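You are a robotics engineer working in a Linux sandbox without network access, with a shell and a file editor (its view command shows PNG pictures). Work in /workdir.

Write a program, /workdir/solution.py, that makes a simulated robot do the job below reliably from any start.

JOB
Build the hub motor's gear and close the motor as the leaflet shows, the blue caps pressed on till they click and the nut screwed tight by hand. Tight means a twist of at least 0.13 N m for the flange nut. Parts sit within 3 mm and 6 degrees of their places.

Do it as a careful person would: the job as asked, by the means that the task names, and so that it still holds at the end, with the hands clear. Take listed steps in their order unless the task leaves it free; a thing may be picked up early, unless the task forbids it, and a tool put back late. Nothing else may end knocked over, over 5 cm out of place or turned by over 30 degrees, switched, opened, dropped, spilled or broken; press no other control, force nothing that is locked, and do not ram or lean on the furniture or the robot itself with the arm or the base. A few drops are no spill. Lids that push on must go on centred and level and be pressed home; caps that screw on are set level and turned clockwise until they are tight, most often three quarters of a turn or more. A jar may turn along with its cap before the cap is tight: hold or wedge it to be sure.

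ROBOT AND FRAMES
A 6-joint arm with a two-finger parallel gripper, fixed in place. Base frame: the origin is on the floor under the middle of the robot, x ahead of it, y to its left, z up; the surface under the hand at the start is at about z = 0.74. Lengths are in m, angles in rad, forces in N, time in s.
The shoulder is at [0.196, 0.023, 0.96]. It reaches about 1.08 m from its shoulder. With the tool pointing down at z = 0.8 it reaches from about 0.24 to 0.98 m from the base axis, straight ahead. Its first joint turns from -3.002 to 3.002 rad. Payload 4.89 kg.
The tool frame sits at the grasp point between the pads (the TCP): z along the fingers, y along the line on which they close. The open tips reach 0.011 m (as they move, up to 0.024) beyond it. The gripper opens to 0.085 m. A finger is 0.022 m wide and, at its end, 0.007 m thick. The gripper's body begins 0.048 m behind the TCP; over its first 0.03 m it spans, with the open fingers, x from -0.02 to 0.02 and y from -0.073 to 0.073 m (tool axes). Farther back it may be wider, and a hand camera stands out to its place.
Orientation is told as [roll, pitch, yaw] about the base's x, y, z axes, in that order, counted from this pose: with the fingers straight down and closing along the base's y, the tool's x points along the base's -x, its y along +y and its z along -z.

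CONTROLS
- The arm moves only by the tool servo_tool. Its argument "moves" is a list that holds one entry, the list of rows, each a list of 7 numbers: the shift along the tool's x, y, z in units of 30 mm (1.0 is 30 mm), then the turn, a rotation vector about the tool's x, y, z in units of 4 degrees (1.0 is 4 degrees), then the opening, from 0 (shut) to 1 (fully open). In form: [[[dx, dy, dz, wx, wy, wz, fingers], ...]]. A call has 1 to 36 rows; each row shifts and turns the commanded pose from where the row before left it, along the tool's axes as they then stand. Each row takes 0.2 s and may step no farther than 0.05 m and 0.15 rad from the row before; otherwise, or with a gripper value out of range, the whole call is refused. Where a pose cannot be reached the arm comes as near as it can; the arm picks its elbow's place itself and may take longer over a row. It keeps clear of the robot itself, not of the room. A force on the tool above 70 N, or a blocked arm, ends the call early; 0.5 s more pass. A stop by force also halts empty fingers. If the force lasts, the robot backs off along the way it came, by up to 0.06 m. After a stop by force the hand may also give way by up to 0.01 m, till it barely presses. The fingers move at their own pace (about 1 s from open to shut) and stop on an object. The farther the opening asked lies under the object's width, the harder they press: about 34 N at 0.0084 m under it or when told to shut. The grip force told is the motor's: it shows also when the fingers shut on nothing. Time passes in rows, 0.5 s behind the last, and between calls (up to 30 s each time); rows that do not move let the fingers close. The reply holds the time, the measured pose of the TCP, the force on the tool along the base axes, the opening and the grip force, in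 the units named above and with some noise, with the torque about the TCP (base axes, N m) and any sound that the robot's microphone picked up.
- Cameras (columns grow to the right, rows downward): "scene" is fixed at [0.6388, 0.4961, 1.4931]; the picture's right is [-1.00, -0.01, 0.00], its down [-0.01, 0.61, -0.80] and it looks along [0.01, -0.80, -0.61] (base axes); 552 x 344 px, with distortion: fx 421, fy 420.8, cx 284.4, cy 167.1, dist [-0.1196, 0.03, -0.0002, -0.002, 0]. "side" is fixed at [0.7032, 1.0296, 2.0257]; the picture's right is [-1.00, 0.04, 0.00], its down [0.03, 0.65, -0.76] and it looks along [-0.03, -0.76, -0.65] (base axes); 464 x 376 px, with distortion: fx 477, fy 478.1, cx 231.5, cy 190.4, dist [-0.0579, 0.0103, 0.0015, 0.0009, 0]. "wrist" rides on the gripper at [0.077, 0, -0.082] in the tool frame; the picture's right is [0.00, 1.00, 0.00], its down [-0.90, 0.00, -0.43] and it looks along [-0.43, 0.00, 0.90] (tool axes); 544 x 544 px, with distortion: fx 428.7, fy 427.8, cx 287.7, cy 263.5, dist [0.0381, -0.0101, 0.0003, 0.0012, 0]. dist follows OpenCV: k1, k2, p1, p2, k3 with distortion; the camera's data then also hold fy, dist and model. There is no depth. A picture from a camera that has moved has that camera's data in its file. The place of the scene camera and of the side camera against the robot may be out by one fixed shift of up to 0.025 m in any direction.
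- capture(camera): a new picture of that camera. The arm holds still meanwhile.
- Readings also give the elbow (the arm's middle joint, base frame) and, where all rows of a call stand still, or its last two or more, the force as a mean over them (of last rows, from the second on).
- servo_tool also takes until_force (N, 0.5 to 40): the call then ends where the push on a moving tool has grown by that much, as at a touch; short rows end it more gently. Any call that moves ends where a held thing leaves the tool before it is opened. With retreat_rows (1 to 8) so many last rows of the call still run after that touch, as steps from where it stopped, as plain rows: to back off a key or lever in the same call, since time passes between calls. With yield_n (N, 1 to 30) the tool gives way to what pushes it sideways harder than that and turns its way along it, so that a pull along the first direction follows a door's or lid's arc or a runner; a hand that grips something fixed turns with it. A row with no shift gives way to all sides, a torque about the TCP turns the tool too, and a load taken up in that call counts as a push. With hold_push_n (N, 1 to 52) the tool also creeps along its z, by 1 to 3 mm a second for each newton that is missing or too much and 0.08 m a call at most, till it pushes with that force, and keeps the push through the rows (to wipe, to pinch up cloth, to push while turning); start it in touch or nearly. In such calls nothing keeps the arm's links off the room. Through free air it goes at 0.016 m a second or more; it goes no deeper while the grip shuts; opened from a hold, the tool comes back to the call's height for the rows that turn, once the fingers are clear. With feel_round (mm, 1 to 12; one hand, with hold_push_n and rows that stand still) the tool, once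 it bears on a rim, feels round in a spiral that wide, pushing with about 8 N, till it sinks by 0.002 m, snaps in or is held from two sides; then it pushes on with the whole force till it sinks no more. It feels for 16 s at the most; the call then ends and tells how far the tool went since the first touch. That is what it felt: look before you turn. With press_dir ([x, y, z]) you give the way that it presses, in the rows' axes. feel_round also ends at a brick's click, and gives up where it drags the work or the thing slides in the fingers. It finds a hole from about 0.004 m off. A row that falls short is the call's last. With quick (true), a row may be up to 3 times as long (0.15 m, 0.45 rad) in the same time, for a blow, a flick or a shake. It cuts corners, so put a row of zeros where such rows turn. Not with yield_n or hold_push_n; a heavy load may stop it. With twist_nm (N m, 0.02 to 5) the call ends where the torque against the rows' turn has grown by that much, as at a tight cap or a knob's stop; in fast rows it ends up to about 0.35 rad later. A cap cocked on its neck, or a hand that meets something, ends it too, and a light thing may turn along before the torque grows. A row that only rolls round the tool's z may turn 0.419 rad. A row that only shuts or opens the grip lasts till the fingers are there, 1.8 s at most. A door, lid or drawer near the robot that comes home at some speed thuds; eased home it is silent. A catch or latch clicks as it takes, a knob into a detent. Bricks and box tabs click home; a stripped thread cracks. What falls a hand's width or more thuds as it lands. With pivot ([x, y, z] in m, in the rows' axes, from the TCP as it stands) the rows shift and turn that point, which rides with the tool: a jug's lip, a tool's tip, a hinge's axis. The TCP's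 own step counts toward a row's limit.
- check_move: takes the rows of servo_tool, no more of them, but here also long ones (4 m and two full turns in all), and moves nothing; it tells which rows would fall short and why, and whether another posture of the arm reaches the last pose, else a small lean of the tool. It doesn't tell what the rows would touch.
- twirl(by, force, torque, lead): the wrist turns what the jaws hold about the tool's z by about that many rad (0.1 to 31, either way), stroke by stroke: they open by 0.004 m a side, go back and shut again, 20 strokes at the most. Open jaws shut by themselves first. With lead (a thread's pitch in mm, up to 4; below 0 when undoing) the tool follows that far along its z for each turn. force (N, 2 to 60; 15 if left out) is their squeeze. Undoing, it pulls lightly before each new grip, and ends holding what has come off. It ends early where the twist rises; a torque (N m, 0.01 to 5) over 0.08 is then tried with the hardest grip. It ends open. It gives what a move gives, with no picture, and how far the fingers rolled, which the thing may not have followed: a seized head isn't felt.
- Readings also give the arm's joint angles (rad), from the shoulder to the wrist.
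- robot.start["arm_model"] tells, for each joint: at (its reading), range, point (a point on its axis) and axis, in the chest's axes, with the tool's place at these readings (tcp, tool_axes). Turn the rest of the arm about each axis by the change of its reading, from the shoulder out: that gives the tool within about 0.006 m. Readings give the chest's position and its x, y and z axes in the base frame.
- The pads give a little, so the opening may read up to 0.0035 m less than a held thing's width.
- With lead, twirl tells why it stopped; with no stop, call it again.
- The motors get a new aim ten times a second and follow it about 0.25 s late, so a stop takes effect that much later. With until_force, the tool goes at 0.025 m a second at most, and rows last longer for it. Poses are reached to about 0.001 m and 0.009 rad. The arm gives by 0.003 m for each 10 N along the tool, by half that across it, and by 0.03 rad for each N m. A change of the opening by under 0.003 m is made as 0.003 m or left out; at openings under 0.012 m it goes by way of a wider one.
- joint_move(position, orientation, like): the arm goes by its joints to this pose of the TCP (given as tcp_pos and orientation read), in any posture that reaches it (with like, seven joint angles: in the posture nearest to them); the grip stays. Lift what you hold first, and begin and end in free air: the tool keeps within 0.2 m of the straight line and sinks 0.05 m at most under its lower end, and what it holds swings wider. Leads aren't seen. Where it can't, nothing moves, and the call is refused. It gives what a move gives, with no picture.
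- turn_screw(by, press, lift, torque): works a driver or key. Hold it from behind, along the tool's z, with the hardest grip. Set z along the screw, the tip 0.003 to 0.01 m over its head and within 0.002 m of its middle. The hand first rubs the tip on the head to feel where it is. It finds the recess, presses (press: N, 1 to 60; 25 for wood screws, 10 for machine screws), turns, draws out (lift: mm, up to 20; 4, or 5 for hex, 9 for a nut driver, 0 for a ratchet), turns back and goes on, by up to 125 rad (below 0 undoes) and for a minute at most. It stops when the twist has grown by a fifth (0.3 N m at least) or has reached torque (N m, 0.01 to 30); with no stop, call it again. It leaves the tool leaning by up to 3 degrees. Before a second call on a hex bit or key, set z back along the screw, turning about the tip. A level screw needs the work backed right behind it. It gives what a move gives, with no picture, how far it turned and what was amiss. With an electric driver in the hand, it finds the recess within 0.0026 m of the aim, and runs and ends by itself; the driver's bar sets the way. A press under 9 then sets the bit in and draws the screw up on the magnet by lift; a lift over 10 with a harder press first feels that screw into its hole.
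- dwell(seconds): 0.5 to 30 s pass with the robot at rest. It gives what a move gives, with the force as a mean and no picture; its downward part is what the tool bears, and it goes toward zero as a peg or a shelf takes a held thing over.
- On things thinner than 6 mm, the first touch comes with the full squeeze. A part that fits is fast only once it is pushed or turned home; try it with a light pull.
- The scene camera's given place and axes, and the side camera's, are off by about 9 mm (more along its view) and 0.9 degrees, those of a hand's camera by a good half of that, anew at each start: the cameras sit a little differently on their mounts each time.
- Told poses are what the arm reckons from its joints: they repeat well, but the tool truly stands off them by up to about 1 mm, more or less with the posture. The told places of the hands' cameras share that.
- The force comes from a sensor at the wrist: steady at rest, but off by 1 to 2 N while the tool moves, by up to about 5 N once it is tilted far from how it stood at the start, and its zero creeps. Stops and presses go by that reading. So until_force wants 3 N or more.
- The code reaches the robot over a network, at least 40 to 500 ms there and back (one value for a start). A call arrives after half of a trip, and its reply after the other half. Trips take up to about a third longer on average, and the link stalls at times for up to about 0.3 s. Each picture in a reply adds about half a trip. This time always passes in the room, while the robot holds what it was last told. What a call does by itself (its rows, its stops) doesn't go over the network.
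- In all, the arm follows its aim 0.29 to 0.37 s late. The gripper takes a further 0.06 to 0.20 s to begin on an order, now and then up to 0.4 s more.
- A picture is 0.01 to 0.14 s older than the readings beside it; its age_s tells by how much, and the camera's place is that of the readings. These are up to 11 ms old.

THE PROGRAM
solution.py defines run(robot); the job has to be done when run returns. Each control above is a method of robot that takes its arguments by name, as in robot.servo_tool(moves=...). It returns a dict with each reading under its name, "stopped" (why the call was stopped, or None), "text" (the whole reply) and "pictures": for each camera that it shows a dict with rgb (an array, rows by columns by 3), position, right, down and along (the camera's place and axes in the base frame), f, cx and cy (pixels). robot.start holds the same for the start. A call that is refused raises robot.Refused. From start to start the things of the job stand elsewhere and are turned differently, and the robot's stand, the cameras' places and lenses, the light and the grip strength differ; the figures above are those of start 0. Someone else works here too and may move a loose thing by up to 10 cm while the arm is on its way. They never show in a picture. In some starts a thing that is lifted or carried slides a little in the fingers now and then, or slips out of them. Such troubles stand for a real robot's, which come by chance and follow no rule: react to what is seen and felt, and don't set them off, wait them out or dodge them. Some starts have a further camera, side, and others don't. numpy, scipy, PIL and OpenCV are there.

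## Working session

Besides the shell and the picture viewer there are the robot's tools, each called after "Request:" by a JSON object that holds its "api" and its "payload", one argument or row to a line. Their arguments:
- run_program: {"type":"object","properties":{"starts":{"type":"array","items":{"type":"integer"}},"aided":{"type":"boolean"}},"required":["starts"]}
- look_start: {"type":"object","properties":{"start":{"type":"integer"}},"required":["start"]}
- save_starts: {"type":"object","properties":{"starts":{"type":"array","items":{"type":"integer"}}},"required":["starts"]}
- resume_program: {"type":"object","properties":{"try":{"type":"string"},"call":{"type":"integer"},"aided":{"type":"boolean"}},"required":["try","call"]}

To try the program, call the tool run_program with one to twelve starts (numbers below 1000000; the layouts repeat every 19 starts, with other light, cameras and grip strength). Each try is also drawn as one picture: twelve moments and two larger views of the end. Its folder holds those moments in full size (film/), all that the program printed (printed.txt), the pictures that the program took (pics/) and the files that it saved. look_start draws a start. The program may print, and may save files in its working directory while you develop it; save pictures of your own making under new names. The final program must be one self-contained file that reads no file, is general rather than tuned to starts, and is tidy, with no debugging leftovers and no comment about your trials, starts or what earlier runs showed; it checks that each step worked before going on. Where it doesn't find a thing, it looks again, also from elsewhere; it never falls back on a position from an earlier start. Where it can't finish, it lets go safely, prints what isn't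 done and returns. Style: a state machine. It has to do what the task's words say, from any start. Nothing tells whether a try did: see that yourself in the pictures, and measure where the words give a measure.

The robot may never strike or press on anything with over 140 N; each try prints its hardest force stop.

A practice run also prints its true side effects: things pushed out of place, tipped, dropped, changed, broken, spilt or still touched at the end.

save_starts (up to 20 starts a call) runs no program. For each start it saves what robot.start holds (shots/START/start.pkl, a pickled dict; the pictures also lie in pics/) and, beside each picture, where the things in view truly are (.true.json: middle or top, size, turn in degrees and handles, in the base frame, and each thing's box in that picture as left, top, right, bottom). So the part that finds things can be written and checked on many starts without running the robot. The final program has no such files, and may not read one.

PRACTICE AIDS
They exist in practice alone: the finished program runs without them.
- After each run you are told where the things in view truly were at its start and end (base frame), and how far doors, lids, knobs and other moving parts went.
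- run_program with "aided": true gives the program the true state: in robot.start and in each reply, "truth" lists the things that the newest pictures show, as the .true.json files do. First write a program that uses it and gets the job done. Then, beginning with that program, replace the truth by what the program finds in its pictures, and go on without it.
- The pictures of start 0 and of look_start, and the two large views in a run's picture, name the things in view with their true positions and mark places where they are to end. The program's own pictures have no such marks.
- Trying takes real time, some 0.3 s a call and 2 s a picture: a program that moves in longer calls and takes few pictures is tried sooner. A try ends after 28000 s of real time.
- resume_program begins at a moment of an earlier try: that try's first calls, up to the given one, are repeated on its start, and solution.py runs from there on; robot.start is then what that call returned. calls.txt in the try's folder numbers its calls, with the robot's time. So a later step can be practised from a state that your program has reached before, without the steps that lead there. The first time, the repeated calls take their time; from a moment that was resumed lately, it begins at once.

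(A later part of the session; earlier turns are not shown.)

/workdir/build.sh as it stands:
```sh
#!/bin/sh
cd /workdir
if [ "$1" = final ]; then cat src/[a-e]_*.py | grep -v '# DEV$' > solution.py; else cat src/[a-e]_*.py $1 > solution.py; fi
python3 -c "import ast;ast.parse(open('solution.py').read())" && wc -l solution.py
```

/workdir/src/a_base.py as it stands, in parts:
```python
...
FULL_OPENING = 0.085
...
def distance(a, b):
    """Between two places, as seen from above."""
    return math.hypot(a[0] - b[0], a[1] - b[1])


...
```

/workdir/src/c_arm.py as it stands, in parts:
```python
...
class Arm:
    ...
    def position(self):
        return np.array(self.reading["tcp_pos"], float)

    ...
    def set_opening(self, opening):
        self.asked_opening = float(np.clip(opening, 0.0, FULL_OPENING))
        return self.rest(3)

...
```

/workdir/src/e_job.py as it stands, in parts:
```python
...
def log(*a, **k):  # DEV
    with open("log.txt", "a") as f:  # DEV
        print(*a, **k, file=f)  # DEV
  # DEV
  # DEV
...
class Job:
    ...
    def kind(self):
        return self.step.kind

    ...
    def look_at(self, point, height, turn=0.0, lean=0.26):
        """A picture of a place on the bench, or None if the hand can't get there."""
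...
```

Request:
{"api": "run_program", "payload": {
  "starts": [71,74,2,12],
  "aided": true
}}

```text
start 71: the program ran to its end; ended at 1695 s after 691 calls; force stops 0; side effects: none; picture: runs/023_start71/film.png
truly, at the start (base frame, m): planet carrier middle [0.794, 0.201, 0.754], turned -20.0 degrees; sun gear middle [0.569, 0.036, 0.751], turned 138.0 degrees; planet gear middle [0.77, -0.066, 0.746], turned -22.0 degrees; planet gear middle [0.745, 0.082, 0.746], turned 53.0 degrees; planet gear middle [0.905, 0.0, 0.746], turned 88.0 degrees; ring gear middle [0.459, -0.306, 0.746], turned -55.0 degrees; motor cover middle [0.282, -0.398, 0.763], turned 151.0 degrees; axle spacer middle [0.389, -0.151, 0.746], turned 53.0 degrees; pin cap middle [0.482, -0.073, 0.745], turned -98.0 degrees; pin cap middle [0.592, -0.004, 0.745], turned 160.0 degrees; pin cap middle [0.68, 0.049, 0.745], turned -59.0 degrees; flange nut middle [0.265, -0.174, 0.747], turned -71.0 degrees
truly, at the end (base frame, m): planet carrier middle [0.585, -0.162, 0.82], turned -135.0 degrees; sun gear middle [0.58, -0.156, 0.826], turned 115.0 degrees; planet gear middle [0.601, -0.177, 0.821], turned -59.0 degrees; planet gear middle [0.587, -0.127, 0.821], turned -59.0 degrees; planet gear middle [0.551, -0.164, 0.821], turned 6.0 degrees; ring gear middle [0.579, -0.155, 0.822], turned -28.0 degrees; motor cover middle [0.579, -0.155, 0.838], turned -167.0 degrees; axle spacer middle [0.58, -0.156, 0.866], turned 80.0 degrees; pin cap middle [0.601, -0.177, 0.833], turned -135.0 degrees; pin cap middle [0.587, -0.127, 0.833], turned 25.0 degrees; pin cap middle [0.551, -0.164, 0.833], turned -64.0 degrees; flange nut middle [0.58, -0.156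, 0.879], turned -106.0 degrees; hub motor leaflet middle [0.786, -0.402, 0.873], turned -129.0 degrees
planet carrier: the fingers closed to 0.0000 m
sun gear: it had tipped over and was turned
sun gear: it had tipped over and was turned
pin cap 3: it had tipped over and was turned
pin cap 3: it had tipped over and was turned
flange nut: it had tipped over and was turned
flange nut: it had tipped over and was turned
The gear is built and the motor is closed.

start 74: the program ran to its end; ended at 1756 s after 679 calls; force stops 0; side effects: none; picture: runs/023_start74/film.png
truly, at the start (base frame, m): planet carrier middle [0.91, -0.126, 0.754], turned 161.0 degrees; sun gear middle [0.669, -0.014, 0.751], turned 136.0 degrees; planet gear middle [0.812, 0.072, 0.746], turned -115.0 degrees; planet gear middle [0.979, 0.114, 0.746], turned 8.0 degrees; planet gear middle [1.007, -0.035, 0.746], turned 60.0 degrees; ring gear middle [0.563, -0.441, 0.746], turned 43.0 degrees; motor cover middle [0.358, -0.358, 0.763], turned -76.0 degrees; axle spacer middle [0.539, -0.316, 0.746], turned -161.0 degrees; pin cap middle [0.727, -0.072, 0.745], turned 180.0 degrees; pin cap middle [0.775, -0.054, 0.745], turned 32.0 degrees; pin cap middle [0.761, 0.118, 0.745], turned -131.0 degrees; flange nut middle [0.568, -0.113, 0.747], turned 134.0 degrees
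truly, at the end (base frame, m): planet carrier middle [0.678, -0.193, 0.82], turned 105.0 degrees; sun gear middle [0.686, -0.191, 0.826], turned -2.0 degrees; planet gear middle [0.708, -0.212, 0.821], turned -166.0 degrees; planet gear middle [0.657, -0.199, 0.821], turned -129.0 degrees; planet gear middle [0.694, -0.162, 0.821], turned -43.0 degrees; ring gear middle [0.686, -0.19, 0.822], turned 73.0 degrees; motor cover middle [0.686, -0.19, 0.838], turned -40.0 degrees; axle spacer middle [0.686, -0.191, 0.866], turned 24.0 degrees; pin cap middle [0.707, -0.212, 0.833], turned -97.0 degrees; pin cap middle [0.693, -0.162, 0.833], turned -66.0 degrees; pin cap middle [0.657, -0.199, 0.833], turned -111.0 degrees; flange nut middle [0.686, -0.191, 0.879], turned 160.0 degrees; hub motor leaflet middle [0.88, -0.439, 0.873], turned -134.0 degrees
sun gear: it had tipped over and was turned
planet gear 3: it had tipped over and was turned
pin cap 3: it had tipped over and was turned
pin cap 3: it had tipped over and was turned
ring gear: it lies off centre
flange nut: it had tipped over and was turned
flange nut: it had tipped over and was turned
The gear is built and the motor is closed.

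start 2: the program ran to its end; ended at 1959 s after 765 calls; force stops 0; side effects: none; picture: runs/023_start2/film.png
truly, at the start (base frame, m): planet carrier middle [0.646, -0.177, 0.754], turned -40.0 degrees; sun gear middle [0.552, -0.116, 0.751], turned -115.0 degrees; planet gear middle [0.531, -0.004, 0.746], turned 41.0 degrees; planet gear middle [0.766, 0.022, 0.746], turned -135.0 degrees; planet gear middle [0.77, -0.119, 0.746], turned -144.0 degrees; ring gear middle [0.442, -0.375, 0.746], turned -68.0 degrees; motor cover middle [0.292, -0.533, 0.763], turned 16.0 degrees; axle spacer middle [0.469, -0.184, 0.746], turned 149.0 degrees; pin cap middle [0.433, -0.125, 0.745], turned 32.0 degrees; pin cap middle [0.594, -0.02, 0.745], turned -129.0 degrees; pin cap middle [0.619, 0.019, 0.745], turned 43.0 degrees; flange nut middle [0.236, -0.337, 0.747], turned 58.0 degrees
truly, at the end (base frame, m): planet carrier middle [0.551, -0.267, 0.82], turned -135.0 degrees; sun gear middle [0.545, -0.261, 0.826], turned -84.0 degrees; planet gear middle [0.553, -0.232, 0.821], turned -64.0 degrees; planet gear middle [0.516, -0.269, 0.821], turned 25.0 degrees; planet gear middle [0.566, -0.282, 0.821], turned 178.0 degrees; ring gear middle [0.544, -0.262, 0.822], turned -33.0 degrees; motor cover middle [0.545, -0.261, 0.838], turned 126.0 degrees; axle spacer middle [0.545, -0.261, 0.866], turned 9.0 degrees; pin cap middle [0.566, -0.283, 0.833], turned 2.0 degrees; pin cap middle [0.553, -0.232, 0.833], turned 126.0 degrees; pin cap middle [0.516, -0.269, 0.833], turned 95.0 degrees; flange nut middle [0.545, -0.261, 0.879], turned -29.0 degrees; hub motor leaflet middle [0.694, -0.507, 0.873], turned -139.0 degrees
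planet carrier: stopped on the way: stopped in row 7: the held thing left the tool; the commanded pose is now the measured one
sun gear: it had tipped over and was turned
sun gear: it had tipped over and was turned
planet gear 1: stopped on the way: stopped in row 6: the held thing left the tool; the commanded pose is now the measured one
planet gear 3: it had tipped over and was turned
pin cap 3: it had tipped over and was turned
pin cap 3: it had tipped over and was turned
motor cover: stopped on the way: stopped in row 10: the held thing left the tool; the commanded pose is now the measured one
flange nut: it had tipped over and was turned
flange nut: it had tipped over and was turned
The gear is built and the motor is closed.

start 12: the program ran to its end; ended at 1527 s after 652 calls; force stops 0; side effects: none; picture: runs/023_start12/film.png
truly, at the start (base frame, m): planet carrier middle [0.879, -0.203, 0.754], turned -46.0 degrees; sun gear middle [0.72, -0.149, 0.751], turned 98.0 degrees; planet gear middle [0.735, -0.222, 0.746], turned 48.0 degrees; planet gear middle [0.897, -0.042, 0.746], turned 80.0 degrees; planet gear middle [0.954, -0.091, 0.746], turned -61.0 degrees; ring gear middle [0.505, -0.473, 0.746], turned 130.0 degrees; motor cover middle [0.287, -0.522, 0.763], turned -101.0 degrees; axle spacer middle [0.455, -0.642, 0.746], turned -170.0 degrees; pin cap middle [0.559, -0.255, 0.745], turned -112.0 degrees; pin cap middle [0.692, -0.089, 0.745], turned 24.0 degrees; pin cap middle [0.646, -0.067, 0.745], turned 95.0 degrees; flange nut middle [0.404, -0.335, 0.747], turned 176.0 degrees
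truly, at the end (base frame, m): planet carrier middle [0.656, -0.303, 0.82], turned -135.0 degrees; sun gear middle [0.651, -0.297, 0.826], turned 86.0 degrees; planet gear middle [0.672, -0.318, 0.821], turned 130.0 degrees; planet gear middle [0.658, -0.268, 0.821], turned -24.0 degrees; planet gear middle [0.622, -0.305, 0.821], turned -66.0 degrees; ring gear middle [0.651, -0.297, 0.822], turned 165.0 degrees; motor cover middle [0.65, -0.297, 0.838], turned -63.0 degrees; axle spacer middle [0.65, -0.297, 0.866], turned 83.0 degrees; flange nut middle [0.651, -0.297, 0.879], turned 155.0 degrees; hub motor leaflet middle [0.832, -0.554, 0.873], turned -139.0 degrees
pin cap 3: it had tipped over and was turned
flange nut: it had tipped over and was turned
flange nut: it had tipped over and was turned
The gear is built and the motor is closed.
```

```bash
cd /workdir && for s in 71 74 2 12; do echo == $s; grep -A1 'nudged' runs/023_start$s/log.txt;  grep -B1 'off centre' runs/023_start$s/log.txt | head -1; grep '??\|left the\|failed' runs/023_start$s/log.txt | sed 's/np.float64//g; s/array//g; s/the commanded pose is now the measured one//' | cut -c1-420; grep 'examine' runs/023_start$s/log.txt | sed 's/np.float64//g; s/array//g' | tr -d '()[],' | awk '{printf "%s/%s/%s ", $2,$6,$8}'; echo; grep 'put aside' runs/023_start$s/log.txt | sed 's/.*\[//' | tr '\n' ' '; echo; done
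```

```text
== 71
3/1.78/0.49 3/3.14/0.65 3/1.78/0.51 3/0.0/0.65 3/1.57/0.59 3/0.0/0.65 3/3.14/0.87 3/1.57/0.76 3/0.0/0.88 3/1.57/0.85 3/0.0/0.95 3/1.78/0.53 3/1.78/0.43 3/0.0/0.76 
-0.7  0.1 13.6] -0.  -0.2 14.4] -0.  -0.3 13.6] -0.6 -0.2 12.9]  0.4 -0.1 19.8]  0.4  0.  11.8] -0.1  0.4 13.9] -1.7  0.2 13.9] -0.5  0.5  9.7]  0.2  0.6 13.4] -0.3 -0.5 10.3]  0.4  0.  13.5]  0.   0.6 10.3]  0.8 -0.4 10.8] 
== 74
  nudged -0.3 [0.8, 0.4, 1.0]
  seated [0.28 0.42] 0.62 0.79
  seated [1.81 1.11] 0.62 0.79
3/1.78/0.64 3/0.0/0.64 3/1.57/0.68 3/0.0/0.62 3/3.14/0.89 3/1.57/0.75 3/0.0/0.89 3/1.57/0.8 3/0.0/0.94 3/1.78/0.44 3/3.14/0.83 3/1.78/0.61 3/0.0/0.74 
 0.8  0.4 13.4] -0.4 -0.2 14.9]  0.4 -0.6  0. ] -0.3  0.1 16.6]  1.   0.1 12.7]  0.2 -0.8 13.3]  0.2  0.3 13.6] -0.3  0.5  9.9]  0.5  0.7 13.4] -0.3  0.  11.3]  0.2  0.6 13.8] -0.4  0.  10.2] -0.   0.7 13.9]  0.2  0.6 11.6] 
== 2
!! planet carrier: stopped on the way: stopped in row 7: the held thing left the tool;  at 137.2 lift (0.184, (0.067)) [ 0.678 -0.135  0.807]
!! planet gear 1: stopped on the way: stopped in row 6: the held thing left the tool;  at 514.2 lift (0.267, (0.066)) [ 0.77  -0.118  0.806]
!! motor cover: stopped on the way: stopped in row 10: the held thing left the tool;  at 1282.2 carry (0.079, (0.227)) [ 0.491 -0.319  0.966]
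3/1.78/0.55 3/3.14/0.6 3/1.78/0.49 3/0.0/0.61 3/0.0/0.57 3/0.0/0.58 3/1.57/0.6 3/0.0/0.6 3/3.14/0.91 3/1.57/0.78 3/0.0/0.9 3/1.57/0.85 3/0.0/0.95 3/1.78/0.67 3/1.78/0.18 3/1.78/0.59 3/0.0/0.76 
-0.8  0.4  0. ]  0.2 -0.3 12.9]  0.1  0.1 14.5]  0.4 -0.2 14.3]  0.2  0.4 12.4] -0.4 -0.1 16.9]  0.2  0.2 11.8]  0.1 -0.6 13.8]  0.2 -0.1 14.1] 0.2 0.1 9.8]  0.7  0.3 14.4]  0.5 -0.1 10.3] -0.3 -0.3 13.3] -0.2  0.3 10.4] -0.2 -0.7 11.7] 
== 12
== tipping failed sun gear the fingers closed to 0.0000 m
3/0.0/0.66 3/1.57/0.54 3/0.0/0.64 3/1.57/0.26 3/3.14/0.86 3/0.0/0.88 3/1.57/0.79 3/0.0/0.95 3/1.78/0.53 3/3.14/0.8 3/3.14/0.32 3/1.78/0.54 3/0.0/0.74 
-0.2  0.1 18.2]  0.  -0.2 13.5]  0.2  0.5 -0. ] -0.2  0.1 14.1] -0.8  0.4 14.4] -0.4  0.5 14.1] -0.1 -0.3 11.1] -0.2  0.1 13.2] -0.4  0.5 10.2] -0.  -0.2 13.9]  0.2  0.2 12.5] 
```

```bash
cd /workdir && ./build.sh && python3 chk.py && rm -rf src_v2 && cp -r src src_v2 && cat > rep.sh <<'E'
#!/bin/sh
for d in runs/$1_start*; do echo "== ${d#*start}"; grep '!!\|??\|nudged\|examine' $d/log.txt | sed 's/np.float64//g; s/array//g; s/; the commanded pose is now the measured one//; s/stopped on the way: //' | cut -c1-${2:-150}; done
E
chmod +x rep.sh
```

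```text
1541 solution.py
undefined set()
unused ['run'] []
self.? set()
long []
```

Request:
{"api": "run_program", "payload": {
  "starts": [77,78,79,80,81,82,83,84,85,86,87,88]
}}

```text
start 77: the program ran to its end; ended at 778 s after 353 calls; force stops 0; side effects: none; picture: runs/024_start77/film.png
truly, at the start (base frame, m): planet carrier middle [0.808, -0.214, 0.754], turned -35.0 degrees; sun gear middle [0.732, -0.276, 0.751], turned 104.0 degrees; planet gear middle [0.668, 0.061, 0.746], turned 153.0 degrees; planet gear middle [0.746, 0.066, 0.746], turned -34.0 degrees; planet gear middle [0.809, -0.03, 0.746], turned 118.0 degrees; ring gear middle [0.456, -0.419, 0.746], turned -21.0 degrees; motor cover middle [0.381, -0.643, 0.763], turned 6.0 degrees; axle spacer middle [0.369, -0.272, 0.746], turned 20.0 degrees; pin cap middle [0.591, -0.112, 0.745], turned -177.0 degrees; pin cap middle [0.571, -0.036, 0.745], turned 160.0 degrees; pin cap middle [0.771, 0.021, 0.745], turned -36.0 degrees; flange nut middle [0.486, -0.188, 0.747], turned 46.0 degrees
truly, at the end (base frame, m): planet carrier middle [0.582, -0.289, 0.82], turned -15.0 degrees; sun gear middle [0.58, -0.297, 0.826], turned 104.0 degrees; planet gear middle [0.587, -0.268, 0.821], turned 41.0 degrees; planet gear middle [0.551, -0.305, 0.821], turned -19.0 degrees; planet gear middle [0.601, -0.318, 0.821], turned 73.0 degrees; ring gear middle [0.579, -0.297, 0.822], turned 16.0 degrees; motor cover middle [0.58, -0.296, 0.838], turned 36.0 degrees; axle spacer middle [0.58, -0.296, 0.866], turned 28.0 degrees; pin cap middle [0.601, -0.318, 0.833], turned 154.0 degrees; pin cap middle [0.587, -0.268, 0.833], turned 63.0 degrees; flange nut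 middle [0.58, -0.297, 0.879], turned 30.0 degrees; hub motor leaflet middle [0.829, -0.513, 0.873], turned -128.0 degrees
The gear is built and the motor is closed.

start 78: the program ran to its end; ended at 867 s after 389 calls; force stops 0; side effects: none; picture: runs/024_start78/film.png
truly, at the start (base frame, m): planet carrier middle [0.646, -0.177, 0.754], turned -40.0 degrees; sun gear middle [0.552, -0.116, 0.751], turned -115.0 degrees; planet gear middle [0.531, -0.004, 0.746], turned 41.0 degrees; planet gear middle [0.766, 0.022, 0.746], turned -135.0 degrees; planet gear middle [0.77, -0.119, 0.746], turned -144.0 degrees; ring gear middle [0.442, -0.375, 0.746], turned -68.0 degrees; motor cover middle [0.292, -0.533, 0.763], turned 16.0 degrees; axle spacer middle [0.469, -0.184, 0.746], turned 149.0 degrees; pin cap middle [0.433, -0.125, 0.745], turned 32.0 degrees; pin cap middle [0.594, -0.02, 0.745], turned -129.0 degrees; pin cap middle [0.619, 0.019, 0.745], turned 43.0 degrees; flange nut middle [0.236, -0.337, 0.747], turned 58.0 degrees
truly, at the end (base frame, m): planet carrier middle [0.551, -0.267, 0.82], turned -135.0 degrees; sun gear middle [0.545, -0.261, 0.826], turned -134.0 degrees; planet gear middle [0.553, -0.232, 0.821], turned -63.0 degrees; planet gear middle [0.516, -0.269, 0.821], turned -121.0 degrees; planet gear middle [0.566, -0.283, 0.821], turned 179.0 degrees; ring gear middle [0.544, -0.262, 0.822], turned -33.0 degrees; motor cover middle [0.544, -0.262, 0.838], turned 55.0 degrees; axle spacer middle [0.545, -0.262, 0.866], turned 165.0 degrees; pin cap middle [0.566, -0.282, 0.833], turned 2.0 degrees; pin cap middle [0.553, -0.232, 0.833], turned 126.0 degrees; pin cap middle [0.516, -0.269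, 0.833], turned 59.0 degrees; flange nut middle [0.545, -0.261, 0.879], turned 88.0 degrees; hub motor leaflet middle [0.694, -0.507, 0.873], turned -139.0 degrees
sun gear: the fingers closed to 0.0000 m
The gear is built and the motor is closed.

start 79: the program ran to its end; ended at 981 s after 397 calls; force stops 0; side effects: none; picture: runs/024_start79/film.png
truly, at the start (base frame, m): planet carrier middle [0.906, -0.045, 0.754], turned 62.0 degrees; sun gear middle [0.84, -0.119, 0.751], turned -11.0 degrees; planet gear middle [0.69, -0.047, 0.746], turned -132.0 degrees; planet gear middle [0.823, 0.111, 0.746], turned -101.0 degrees; planet gear middle [0.998, 0.094, 0.746], turned -147.0 degrees; ring gear middle [0.57, -0.286, 0.746], turned -120.0 degrees; motor cover middle [0.411, -0.476, 0.763], turned 42.0 degrees; axle spacer middle [0.623, 0.024, 0.746], turned 143.0 degrees; pin cap middle [0.654, 0.051, 0.745], turned 34.0 degrees; pin cap middle [0.803, 0.03, 0.745], turned -149.0 degrees; pin cap middle [0.761, 0.045, 0.745], turned -164.0 degrees; flange nut middle [0.585, -0.083, 0.747], turned 89.0 degrees
truly, at the end (base frame, m): planet carrier middle [0.688, -0.183, 0.82], turned -15.0 degrees; sun gear middle [0.686, -0.191, 0.826], turned -20.0 degrees; planet gear middle [0.707, -0.212, 0.821], turned -108.0 degrees; planet gear middle [0.694, -0.162, 0.821], turned 147.0 degrees; planet gear middle [0.657, -0.199, 0.821], turned -141.0 degrees; ring gear middle [0.686, -0.191, 0.822], turned -101.0 degrees; motor cover middle [0.686, -0.191, 0.838], turned 77.0 degrees; axle spacer middle [0.686, -0.191, 0.866], turned 125.0 degrees; pin cap middle [0.707, -0.212, 0.833], turned -19.0 degrees; pin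 cap middle [0.693, -0.162, 0.833], turned 106.0 degrees; pin cap middle [0.657, -0.199, 0.833], turned -149.0 degrees; flange nut middle [0.686, -0.191, 0.879], turned 69.0 degrees; hub motor leaflet middle [0.928, -0.394, 0.873], turned -132.0 degrees
planet gear 3: the fingers closed to 0.0000 m
The gear is built and the motor is closed.

start 80: the program ran to its end; ended at 894 s after 398 calls; force stops 0; side effects: none; picture: runs/024_start80/film.png
truly, at the start (base frame, m): planet carrier middle [0.901, -0.239, 0.754], turned -161.0 degrees; sun gear middle [0.783, -0.196, 0.751], turned -33.0 degrees; planet gear middle [0.696, -0.147, 0.746], turned 149.0 degrees; planet gear middle [0.831, 0.002, 0.746], turned -38.0 degrees; planet gear middle [1.015, -0.166, 0.746], turned -61.0 degrees; ring gear middle [0.605, -0.446, 0.746], turned 6.0 degrees; motor cover middle [0.51, -0.609, 0.763], turned 155.0 degrees; axle spacer middle [0.461, -0.298, 0.746], turned 58.0 degrees; pin cap middle [0.598, -0.138, 0.745], turned 10.0 degrees; pin cap middle [0.86, -0.035, 0.745], turned 169.0 degrees; pin cap middle [0.898, 0.033, 0.745], turned -51.0 degrees; flange nut middle [0.582, -0.304, 0.747], turned 118.0 degrees
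truly, at the end (base frame, m): planet carrier middle [0.727, -0.302, 0.82], turned -135.0 degrees; sun gear middle [0.721, -0.297, 0.826], turned 62.0 degrees; planet gear middle [0.742, -0.318, 0.821], turned 127.0 degrees; planet gear middle [0.692, -0.304, 0.821], turned -22.0 degrees; planet gear middle [0.729, -0.268, 0.821], turned -158.0 degrees; ring gear middle [0.722, -0.297, 0.822], turned 34.0 degrees; motor cover middle [0.722, -0.297, 0.838], turned -177.0 degrees; axle spacer middle [0.722, -0.297, 0.866], turned 71.0 degrees; pin cap middle [0.742, -0.318, 0.833], turned -20.0 degrees; pin cap middle [0.692, -0.305, 0.833], turned -171.0 degrees; pin cap middle [0.729, -0.268, 0.833], turned -156.0 degrees; flange nut middle [0.721, -0.297, 0.879], turned 96.0 degrees; hub motor leaflet middle [0.953, -0.476, 0.873], turned -128.0 degrees
pin cap 2: the fingers closed to 0.0000 m
The gear is built and the motor is closed.

start 81: the program ran to its end; ended at 854 s after 371 calls; force stops 0; side effects: none; picture: runs/024_start81/film.png
truly, at the start (base frame, m): planet carrier middle [0.846, -0.201, 0.754], turned 101.0 degrees; sun gear middle [0.622, -0.106, 0.751], turned 161.0 degrees; planet gear middle [0.729, -0.143, 0.746], turned 154.0 degrees; planet gear middle [0.716, 0.036, 0.746], turned -77.0 degrees; planet gear middle [0.871, 0.052, 0.746], turned -52.0 degrees; ring gear middle [0.4, -0.333, 0.746], turned -38.0 degrees; motor cover middle [0.355, -0.526, 0.763], turned 136.0 degrees; axle spacer middle [0.483, -0.133, 0.746], turned -52.0 degrees; pin cap middle [0.545, -0.129, 0.745], turned 154.0 degrees; pin cap middle [0.556, 0.041, 0.745], turned -174.0 degrees; pin cap middle [0.744, 0.091, 0.745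], turned 120.0 degrees; flange nut middle [0.238, -0.376, 0.747], turned -174.0 degrees
truly, at the end (base frame, m): planet carrier middle [0.572, -0.228, 0.82], turned 105.0 degrees; sun gear middle [0.58, -0.226, 0.826], turned -104.0 degrees; planet gear middle [0.601, -0.247, 0.821], turned 124.0 degrees; planet gear middle [0.588, -0.197, 0.821], turned 178.0 degrees; planet gear middle [0.551, -0.234, 0.821], turned -37.0 degrees; ring gear middle [0.58, -0.226, 0.822], turned -1.0 degrees; motor cover middle [0.58, -0.226, 0.838], turned 172.0 degrees; axle spacer middle [0.579, -0.226, 0.866], turned -61.0 degrees; pin cap middle [0.551, -0.233, 0.833], turned 177.0 degrees; pin cap middle [0.601, -0.247, 0.833], turned 133.0 degrees; pin cap middle [0.588, -0.197, 0.833], turned 7.0 degrees; flange nut middle [0.58, -0.226, 0.879], turned -145.0 degrees; hub motor leaflet middle [0.711, -0.497, 0.873], turned -140.0 degrees
The gear is built and the motor is closed.

start 82: the program ran to its end; ended at 822 s after 375 calls; force stops 0; side effects: none; picture: runs/024_start82/film.png
truly, at the start (base frame, m): planet carrier middle [0.769, 0.086, 0.754], turned 33.0 degrees; sun gear middle [0.682, -0.119, 0.751], turned -42.0 degrees; planet gear middle [0.773, -0.179, 0.746], turned -109.0 degrees; planet gear middle [0.777, -0.092, 0.746], turned -102.0 degrees; planet gear middle [0.934, -0.134, 0.746], turned 169.0 degrees; ring gear middle [0.445, -0.33, 0.746], turned -15.0 degrees; motor cover middle [0.315, -0.494, 0.763], turned -112.0 degrees; axle spacer middle [0.593, -0.143, 0.746], turned 81.0 degrees; pin cap middle [0.584, -0.05, 0.745], turned 117.0 degrees; pin cap middle [0.66, -0.051, 0.745], turned -120.0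 degrees; pin cap middle [0.644, 0.018, 0.745], turned 13.0 degrees; flange nut middle [0.543, -0.195, 0.747], turned -156.0 degrees
truly, at the end (base frame, m): planet carrier middle [0.617, -0.254, 0.82], turned -15.0 degrees; sun gear middle [0.615, -0.262, 0.826], turned -58.0 degrees; planet gear middle [0.637, -0.283, 0.821], turned -138.0 degrees; planet gear middle [0.623, -0.233, 0.821], turned 160.0 degrees; planet gear middle [0.586, -0.27, 0.821], turned -168.0 degrees; ring gear middle [0.615, -0.262, 0.822], turned 14.0 degrees; motor cover middle [0.615, -0.262, 0.838], turned -77.0 degrees; axle spacer middle [0.616, -0.261, 0.866], turned 102.0 degrees; pin cap middle [0.636, -0.283, 0.833], turned 80.0 degrees; pin cap middle [0.623, -0.233, 0.833], turned 143.0 degrees; pin cap middle [0.586, -0.27, 0.833], turned 28.0 degrees; flange nut middle [0.615, -0.262, 0.879], turned -144.0 degrees; hub motor leaflet middle [0.732, -0.572, 0.873], turned -139.0 degrees
The gear is built and the motor is closed.

start 83: the program ran to its end; ended at 836 s after 383 calls; force stops 0; side effects: none; picture: runs/024_start83/film.png
truly, at the start (base frame, m): planet carrier middle [0.902, -0.205, 0.754], turned -164.0 degrees; sun gear middle [0.815, -0.114, 0.751], turned 163.0 degrees; planet gear middle [0.773, -0.027, 0.746], turned 151.0 degrees; planet gear middle [1.038, 0.034, 0.746], turned 91.0 degrees; planet gear middle [1.015, -0.177, 0.746], turned 36.0 degrees; ring gear middle [0.609, -0.414, 0.746], turned 27.0 degrees; motor cover middle [0.489, -0.55, 0.763], turned -5.0 degrees; axle spacer middle [0.502, -0.238, 0.746], turned -67.0 degrees; pin cap middle [0.705, -0.112, 0.745], turned 68.0 degrees; pin cap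 middle [0.826, -0.011, 0.745], turned 53.0 degrees; pin cap middle [0.844, -0.084, 0.745], turned 130.0 degrees; flange nut middle [0.555, -0.31, 0.747], turned -38.0 degrees
truly, at the end (base frame, m): planet carrier middle [0.714, -0.3, 0.82], turned 105.0 degrees; sun gear middle [0.722, -0.297, 0.826], turned 141.0 degrees; planet gear middle [0.743, -0.318, 0.821], turned 106.0 degrees; planet gear middle [0.693, -0.305, 0.821], turned 113.0 degrees; planet gear middle [0.73, -0.269, 0.821], turned -53.0 degrees; ring gear middle [0.721, -0.297, 0.822], turned 47.0 degrees; motor cover middle [0.721, -0.297, 0.838], turned 24.0 degrees; axle spacer middle [0.721, -0.297, 0.866], turned -61.0 degrees; pin cap middle [0.743, -0.319, 0.833], turned 31.0 degrees; pin cap middle [0.693, -0.305, 0.833], turned 68.0 degrees; pin cap middle [0.729, -0.268, 0.833], turned 33.0 degrees; flange nut middle [0.721, -0.297, 0.879], turned -25.0 degrees; hub motor leaflet middle [0.942, -0.553, 0.873], turned -142.0 degrees
The gear is built and the motor is closed.

start 84: the program ran to its end; ended at 875 s after 367 calls; force stops 0; side effects: none; picture: runs/024_start84/film.png
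truly, at the start (base frame, m): planet carrier middle [0.881, -0.191, 0.754], turned -32.0 degrees; sun gear middle [0.718, -0.105, 0.751], turned 70.0 degrees; planet gear middle [0.899, -0.044, 0.746], turned -152.0 degrees; planet gear middle [0.801, 0.079, 0.746], turned 59.0 degrees; planet gear middle [0.983, -0.16, 0.746], turned -153.0 degrees; ring gear middle [0.561, -0.492, 0.746], turned 52.0 degrees; motor cover middle [0.55, -0.181, 0.763], turned 107.0 degrees; axle spacer middle [0.367, -0.388, 0.746], turned -88.0 degrees; pin cap middle [0.746, -0.157, 0.745], turned 62.0 degrees; pin cap middle [0.857, -0.08, 0.745], turned -158.0 degrees; pin cap middle [0.781, -0.038, 0.745], turned -1.0 degrees; flange nut middle [0.485, -0.345, 0.747], turned -30.0 degrees
truly, at the end (base frame, m): planet carrier middle [0.688, -0.254, 0.82], turned -15.0 degrees; sun gear middle [0.686, -0.262, 0.826], turned 55.0 degrees; planet gear middle [0.694, -0.233, 0.821], turned 103.0 degrees; planet gear middle [0.658, -0.27, 0.821], turned 67.0 degrees; planet gear middle [0.707, -0.283, 0.821], turned 170.0 degrees; ring gear middle [0.686, -0.261, 0.822], turned 16.0 degrees; motor cover middle [0.686, -0.262, 0.838], turned 106.0 degrees; axle spacer middle [0.686, -0.261, 0.866], turned -58.0 degrees; flange nut middle [0.686, -0.262, 0.879], turned -21.0 degrees; hub motor leaflet middle [0.864, -0.502, 0.873], turned -127.0 degrees
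The gear is built and the motor is closed.

start 85: the program ran to its end; ended at 957 s after 415 calls; force stops 0; side effects: none; picture: runs/024_start85/film.png
truly, at the start (base frame, m): planet carrier middle [0.92, -0.143, 0.754], turned 53.0 degrees; sun gear middle [0.75, -0.092, 0.751], turned -59.0 degrees; planet gear middle [0.883, -0.04, 0.746], turned -2.0 degrees; planet gear middle [1.014, -0.066, 0.746], turned -81.0 degrees; planet gear middle [1.011, 0.065, 0.746], turned -105.0 degrees; ring gear middle [0.581, -0.448, 0.746], turned 6.0 degrees; motor cover middle [0.498, -0.644, 0.763], turned 161.0 degrees; axle spacer middle [0.5, -0.329, 0.746], turned -85.0 degrees; pin cap middle [0.642, -0.171, 0.745], turned -143.0 degrees; pin cap middle [0.745, 0.003, 0.745], turned -99.0 degrees; pin cap middle [0.858, 0.063, 0.745], turned 179.0 degrees; flange nut middle [0.798, -0.143, 0.747], turned -113.0 degrees
truly, at the end (base frame, m): planet carrier middle [0.759, -0.254, 0.82], turned -15.0 degrees; sun gear middle [0.757, -0.262, 0.826], turned -73.0 degrees; planet gear middle [0.779, -0.282, 0.821], turned -47.0 degrees; planet gear middle [0.765, -0.232, 0.821], turned 174.0 degrees; planet gear middle [0.728, -0.269, 0.821], turned -89.0 degrees; ring gear middle [0.756, -0.262, 0.822], turned 35.0 degrees; motor cover middle [0.756, -0.262, 0.838], turned -167.0 degrees; axle spacer middle [0.756, -0.262, 0.866], turned -129.0 degrees; pin cap middle [0.779, -0.283, 0.833], turned -171.0 degrees; pin cap middle [0.765, -0.232, 0.833], turned 156.0 degrees; flange nut middle [0.757, -0.261, 0.879], turned 7.0 degrees; hub motor leaflet middle [0.944, -0.554, 0.873], turned -142.0 degrees
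axle spacer: stopped on the way: stopped in row 8: the held thing left the tool; the commanded pose is now the measured one
The gear is built and the motor is closed.

start 86: the program ran to its end; ended at 972 s after 393 calls; force stops 0; side effects: none; picture: runs/024_start86/film.png
truly, at the start (base frame, m): planet carrier middle [0.862, -0.306, 0.754], turned 127.0 degrees; sun gear middle [0.593, -0.208, 0.751], turned -99.0 degrees; planet gear middle [0.793, -0.12, 0.746], turned -152.0 degrees; planet gear middle [0.824, 0.052, 0.746], turned -30.0 degrees; planet gear middle [0.978, -0.15, 0.746], turned -128.0 degrees; ring gear middle [0.56, -0.473, 0.746], turned -150.0 degrees; motor cover middle [0.339, -0.587, 0.763], turned 32.0 degrees; axle spacer middle [0.75, -0.348, 0.746], turned -75.0 degrees; pin cap middle [0.668, -0.152, 0.745], turned -118.0 degrees; pin cap middle [0.79, -0.042, 0.745], turned -96.0 degrees; pin cap middle [0.708, -0.084, 0.745], turned 106.0 degrees; flange nut middle [0.322, -0.355, 0.747], turned 43.0 degrees
truly, at the end (base frame, m): planet carrier middle [0.643, -0.299, 0.82], turned 105.0 degrees; sun gear middle [0.65, -0.297, 0.826], turned -82.0 degrees; planet gear middle [0.671, -0.318, 0.821], turned 171.0 degrees; planet gear middle [0.622, -0.305, 0.821], turned -14.0 degrees; planet gear middle [0.658, -0.268, 0.821], turned 136.0 degrees; ring gear middle [0.65, -0.298, 0.822], turned 174.0 degrees; motor cover middle [0.65, -0.297, 0.838], turned 73.0 degrees; axle spacer middle [0.651, -0.297, 0.866], turned -87.0 degrees; pin cap middle [0.672, -0.318, 0.833], turned 167.0 degrees; pin cap middle [0.621, -0.305, 0.833], turned -83.0 degrees; pin cap middle [0.658, -0.268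, 0.833], turned 8.0 degrees; flange nut middle [0.651, -0.297, 0.879], turned 63.0 degrees; hub motor leaflet middle [0.937, -0.488, 0.873], turned -139.0 degrees
The gear is built and the motor is closed.

start 87: the program ran to its end; ended at 768 s after 366 calls; force stops 0; side effects: none; picture: runs/024_start87/film.png
truly, at the start (base frame, m): planet carrier middle [0.708, -0.051, 0.754], turned -47.0 degrees; sun gear middle [0.633, -0.094, 0.751], turned -157.0 degrees; planet gear middle [0.869, -0.086, 0.746], turned -151.0 degrees; planet gear middle [0.794, 0.003, 0.746], turned 165.0 degrees; planet gear middle [0.989, -0.136, 0.746], turned -132.0 degrees; ring gear middle [0.508, -0.441, 0.746], turned -26.0 degrees; motor cover middle [0.291, -0.475, 0.763], turned 105.0 degrees; axle spacer middle [0.685, -0.168, 0.746], turned 14.0 degrees; pin cap middle [0.587, -0.199, 0.745], turned -30.0 degrees; pin cap middle [0.662, 0.027, 0.745], turned -83.0 degrees; pin cap middle [0.769, 0.071, 0.745], turned 48.0 degrees; flange nut middle [0.455, -0.306, 0.747], turned 157.0 degrees
truly, at the end (base frame, m): planet carrier middle [0.656, -0.302, 0.82], turned -135.0 degrees; sun gear middle [0.65, -0.297, 0.826], turned -175.0 degrees; planet gear middle [0.672, -0.317, 0.821], turned 172.0 degrees; planet gear middle [0.658, -0.267, 0.821], turned 62.0 degrees; planet gear middle [0.621, -0.305, 0.821], turned -108.0 degrees; ring gear middle [0.651, -0.297, 0.822], turned 7.0 degrees; motor cover middle [0.651, -0.297, 0.838], turned 146.0 degrees; axle spacer middle [0.651, -0.296, 0.866], turned 107.0 degrees; pin cap middle [0.671, -0.318, 0.833], turned -36.0 degrees; flange nut middle [0.651, -0.297, 0.879],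 turned -178.0 degrees; hub motor leaflet middle [0.864, -0.506, 0.873], turned -147.0 degrees
The gear is built and the motor is closed.

start 88: the program ran to its end; ended at 847 s after 372 calls; force stops 0; side effects: none; picture: runs/024_start88/film.png
truly, at the start (base frame, m): planet carrier middle [0.879, -0.203, 0.754], turned -46.0 degrees; sun gear middle [0.72, -0.149, 0.751], turned 98.0 degrees; planet gear middle [0.735, -0.222, 0.746], turned 48.0 degrees; planet gear middle [0.897, -0.042, 0.746], turned 80.0 degrees; planet gear middle [0.954, -0.091, 0.746], turned -61.0 degrees; ring gear middle [0.505, -0.473, 0.746], turned 130.0 degrees; motor cover middle [0.287, -0.522, 0.763], turned -101.0 degrees; axle spacer middle [0.455, -0.642, 0.746], turned -170.0 degrees; pin cap middle [0.559, -0.255, 0.745], turned -112.0 degrees; pin cap middle [0.692, -0.089, 0.745], turned 24.0 degrees; pin cap middle [0.646, -0.067, 0.745], turned 95.0 degrees; flange nut middle [0.404, -0.335, 0.747], turned 176.0 degrees
truly, at the end (base frame, m): planet carrier middle [0.656, -0.302, 0.82], turned -135.0 degrees; sun gear middle [0.65, -0.297, 0.826], turned 86.0 degrees; planet gear middle [0.671, -0.318, 0.821], turned 131.0 degrees; planet gear middle [0.658, -0.268, 0.821], turned -25.0 degrees; planet gear middle [0.622, -0.304, 0.821], turned -38.0 degrees; ring gear middle [0.651, -0.297, 0.822], turned 165.0 degrees; motor cover middle [0.651, -0.297, 0.838], turned -60.0 degrees; axle spacer middle [0.651, -0.297, 0.866], turned -136.0 degrees; pin cap middle [0.621, -0.304, 0.833], turned -66.0 degrees; pin cap middle [0.658, -0.268, 0.833], turned -4.0 degrees; flange nut middle [0.651, -0.297, 0.879], turned -179.0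 degrees; hub motor leaflet middle [0.832, -0.554, 0.873], turned -139.0 degrees
The gear is built and the motor is closed.
```

```bash
cd /workdir && ./rep.sh 024; grep -h 'press' runs/024_*/log.txt | awk '{print $4}' | sort | uniq -c; grep -h 'press False' runs/024_*/log.txt; grep -h proud runs/024_*/log.txt | tr '\n' ' '; grep -h twirl runs/024_start77/log.txt | cut -c1-250
```

```text
== 77
== 78
!! sun gear: the fingers closed to 0.0000 m at 160.1 take (0.146, (0.038)) [ 0.552 -0.116  0.779]
  examine 3 (([ 0.622, -0.066,  0.752]), 0.0, (1.05), (0.64))
== 79
!! planet gear 3: the fingers closed to 0.0000 m at 314.7 take (0.419, (0.028)) [0.994 0.094 0.768]
  examine 3 (([1.009, 0.177, 0.747]), 0.0, (0.0), (0.78))
== 80
!! pin cap 2: the fingers closed to 0.0000 m at 388.1 take (0.296, (0.027)) [ 0.86  -0.035  0.766]
  examine 3 (([0.898, 0.034, 0.744]), 0.0, (0.7), (0.85))
  examine 3 (([0.835, 0.053, 0.744]), 0.0, (0.17), (0.86))
== 81
== 82
== 83
== 84
== 85
  ?? missed [-9.  7. 10.] [ 0.69  -0.19   1.098] -0.29 [ 0.797 -0.269  0.979] -0.35 0.44 [-0.503, 1.176, 0.0, 0.066, 0.852, 1.623, -0.145] None clock:
!! axle spacer: stopped in row 8: the held thing left the tool at 665.5 carry (0.265, (0.198)) [ 0.5   -0.327  0.938]
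  examine 3 (([ 0.499, -0.327,  0.746]), 0.0, (-2.09), (0.93))
== 86
== 87
== 88
     36 True
  nut proud 0.2   nut proud 0.5   nut proud 0.1   nut proud 0.5   nut proud -0.1   nut proud 0.3   nut proud 0.3   nut proud 0.3   nut proud 0.4   nut proud 0.4   nut proud -0.1   nut proud 0.0   twirl None [ 0.5794 -0.2965  0.9078] [0.1, -0.03, -0.01] False 0.0328
  twirl None [ 0.5804 -0.2968  0.9043] [0.14, -0.06, -0.01] False 0.0328
  twirl the twist at the wrist rose to the torque asked for [ 0.5806 -0.2969  0.9038] [0.0, -0.1, -0.01] False 0.0331
```

View /workdir/runs/024_start84/film.png

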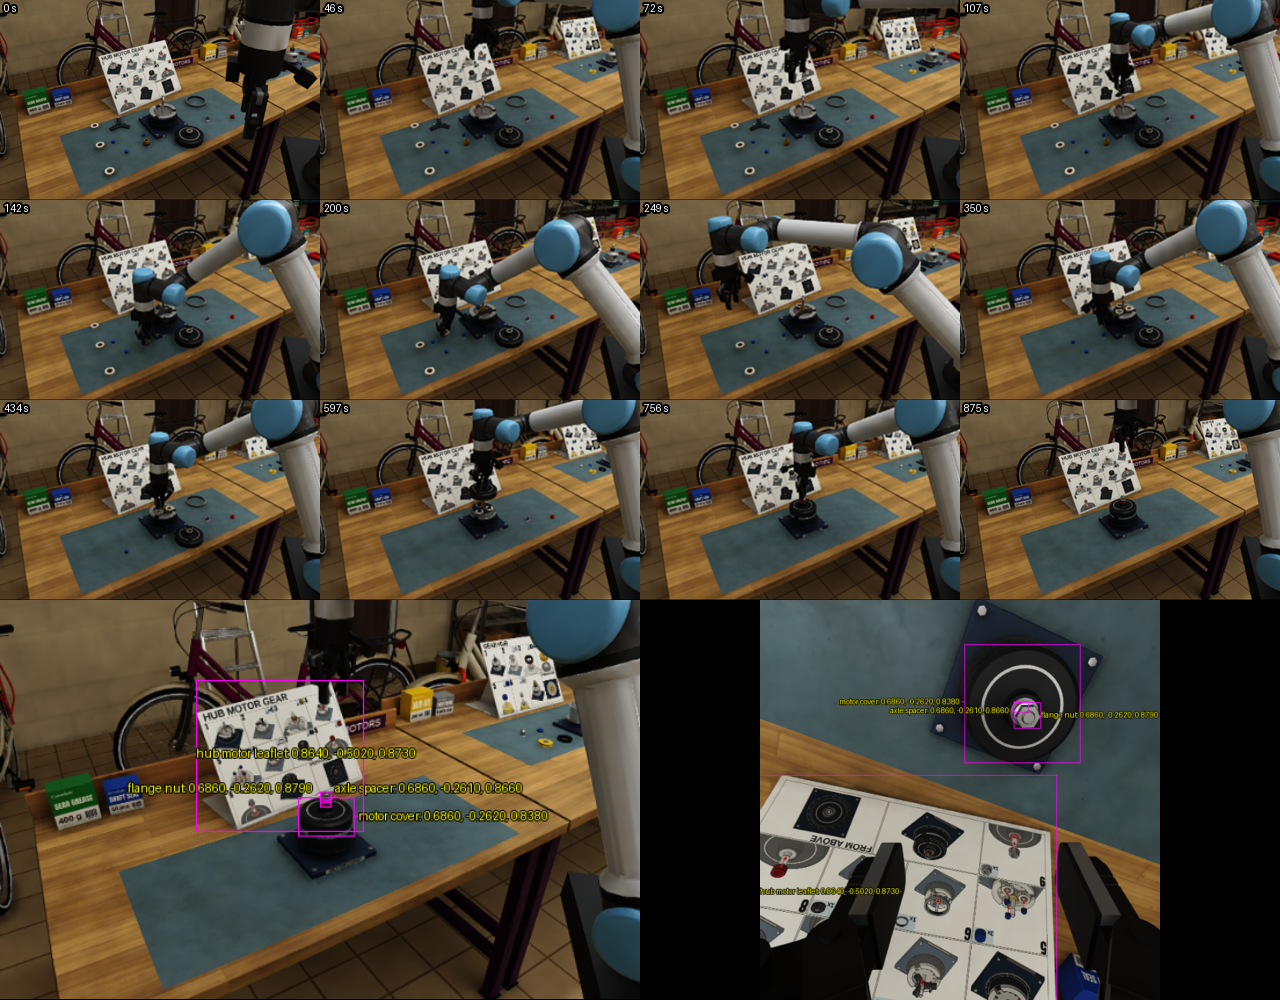

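```bash
cd /workdir && cat > dev_drop.py <<'E'


class Dropper(Job):
    """Lets go of parts somewhere on the way to the motor."""
    def carry(self):
        arm, rng = self.arm, self.rng
        if self.drops.get(self.done, 0) >= 1 or rng.random() > 0.6:
            return super().carry()
        self.drops[self.done] = 1
        send, calls, which = arm.send, [0], 1 if rng.random() < 0.3 else 2

        def dropping(rows, **options):
            calls[0] += 1
            if calls[0] != which:
                return send(rows, **options)
            n = len(rows) - 2
            k = int(rng.integers(2, n + 1)) if which == 1 else int(rng.integers(0, max(n - SHORT, 1)))
            rows = [list(r) for r in rows[:k + 2]]
            for r in rows[k:]:
                r[6] = (arm.opening + 0.004) / FULL_OPENING
            send(rows)
            arm.set_opening(0.0)
            log("== drop", self.kind.name, round(distance(arm.position, self.bench.motor), 3), round(arm.position[2] - self.bench.top, 3))
            arm.reading["stopped"] = "dropped"
            return False
        arm.send = dropping
        try:
            return super().carry()
        finally:
            del arm.send

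    def give_up(self):
        self.arm.set_opening(FULL_OPENING)
        for turn in (0, 1.5):
            self.look_at(self.bench.motor + [0, 0, 0.05], 0.3, turn)
        return super().give_up()


SHORT = 3


def run(robot):
    job = Dropper(robot)
    job.rng, job.drops = np.random.default_rng(int(robot.start["pictures"]["wrist"]["rgb"].sum())), {}
    job.run()
E
./build.sh dev_drop.py && python3 chk.py
```

```text
1586 solution.py
undefined set()
unused ['run'] []
self.? set()
long [1564]
```

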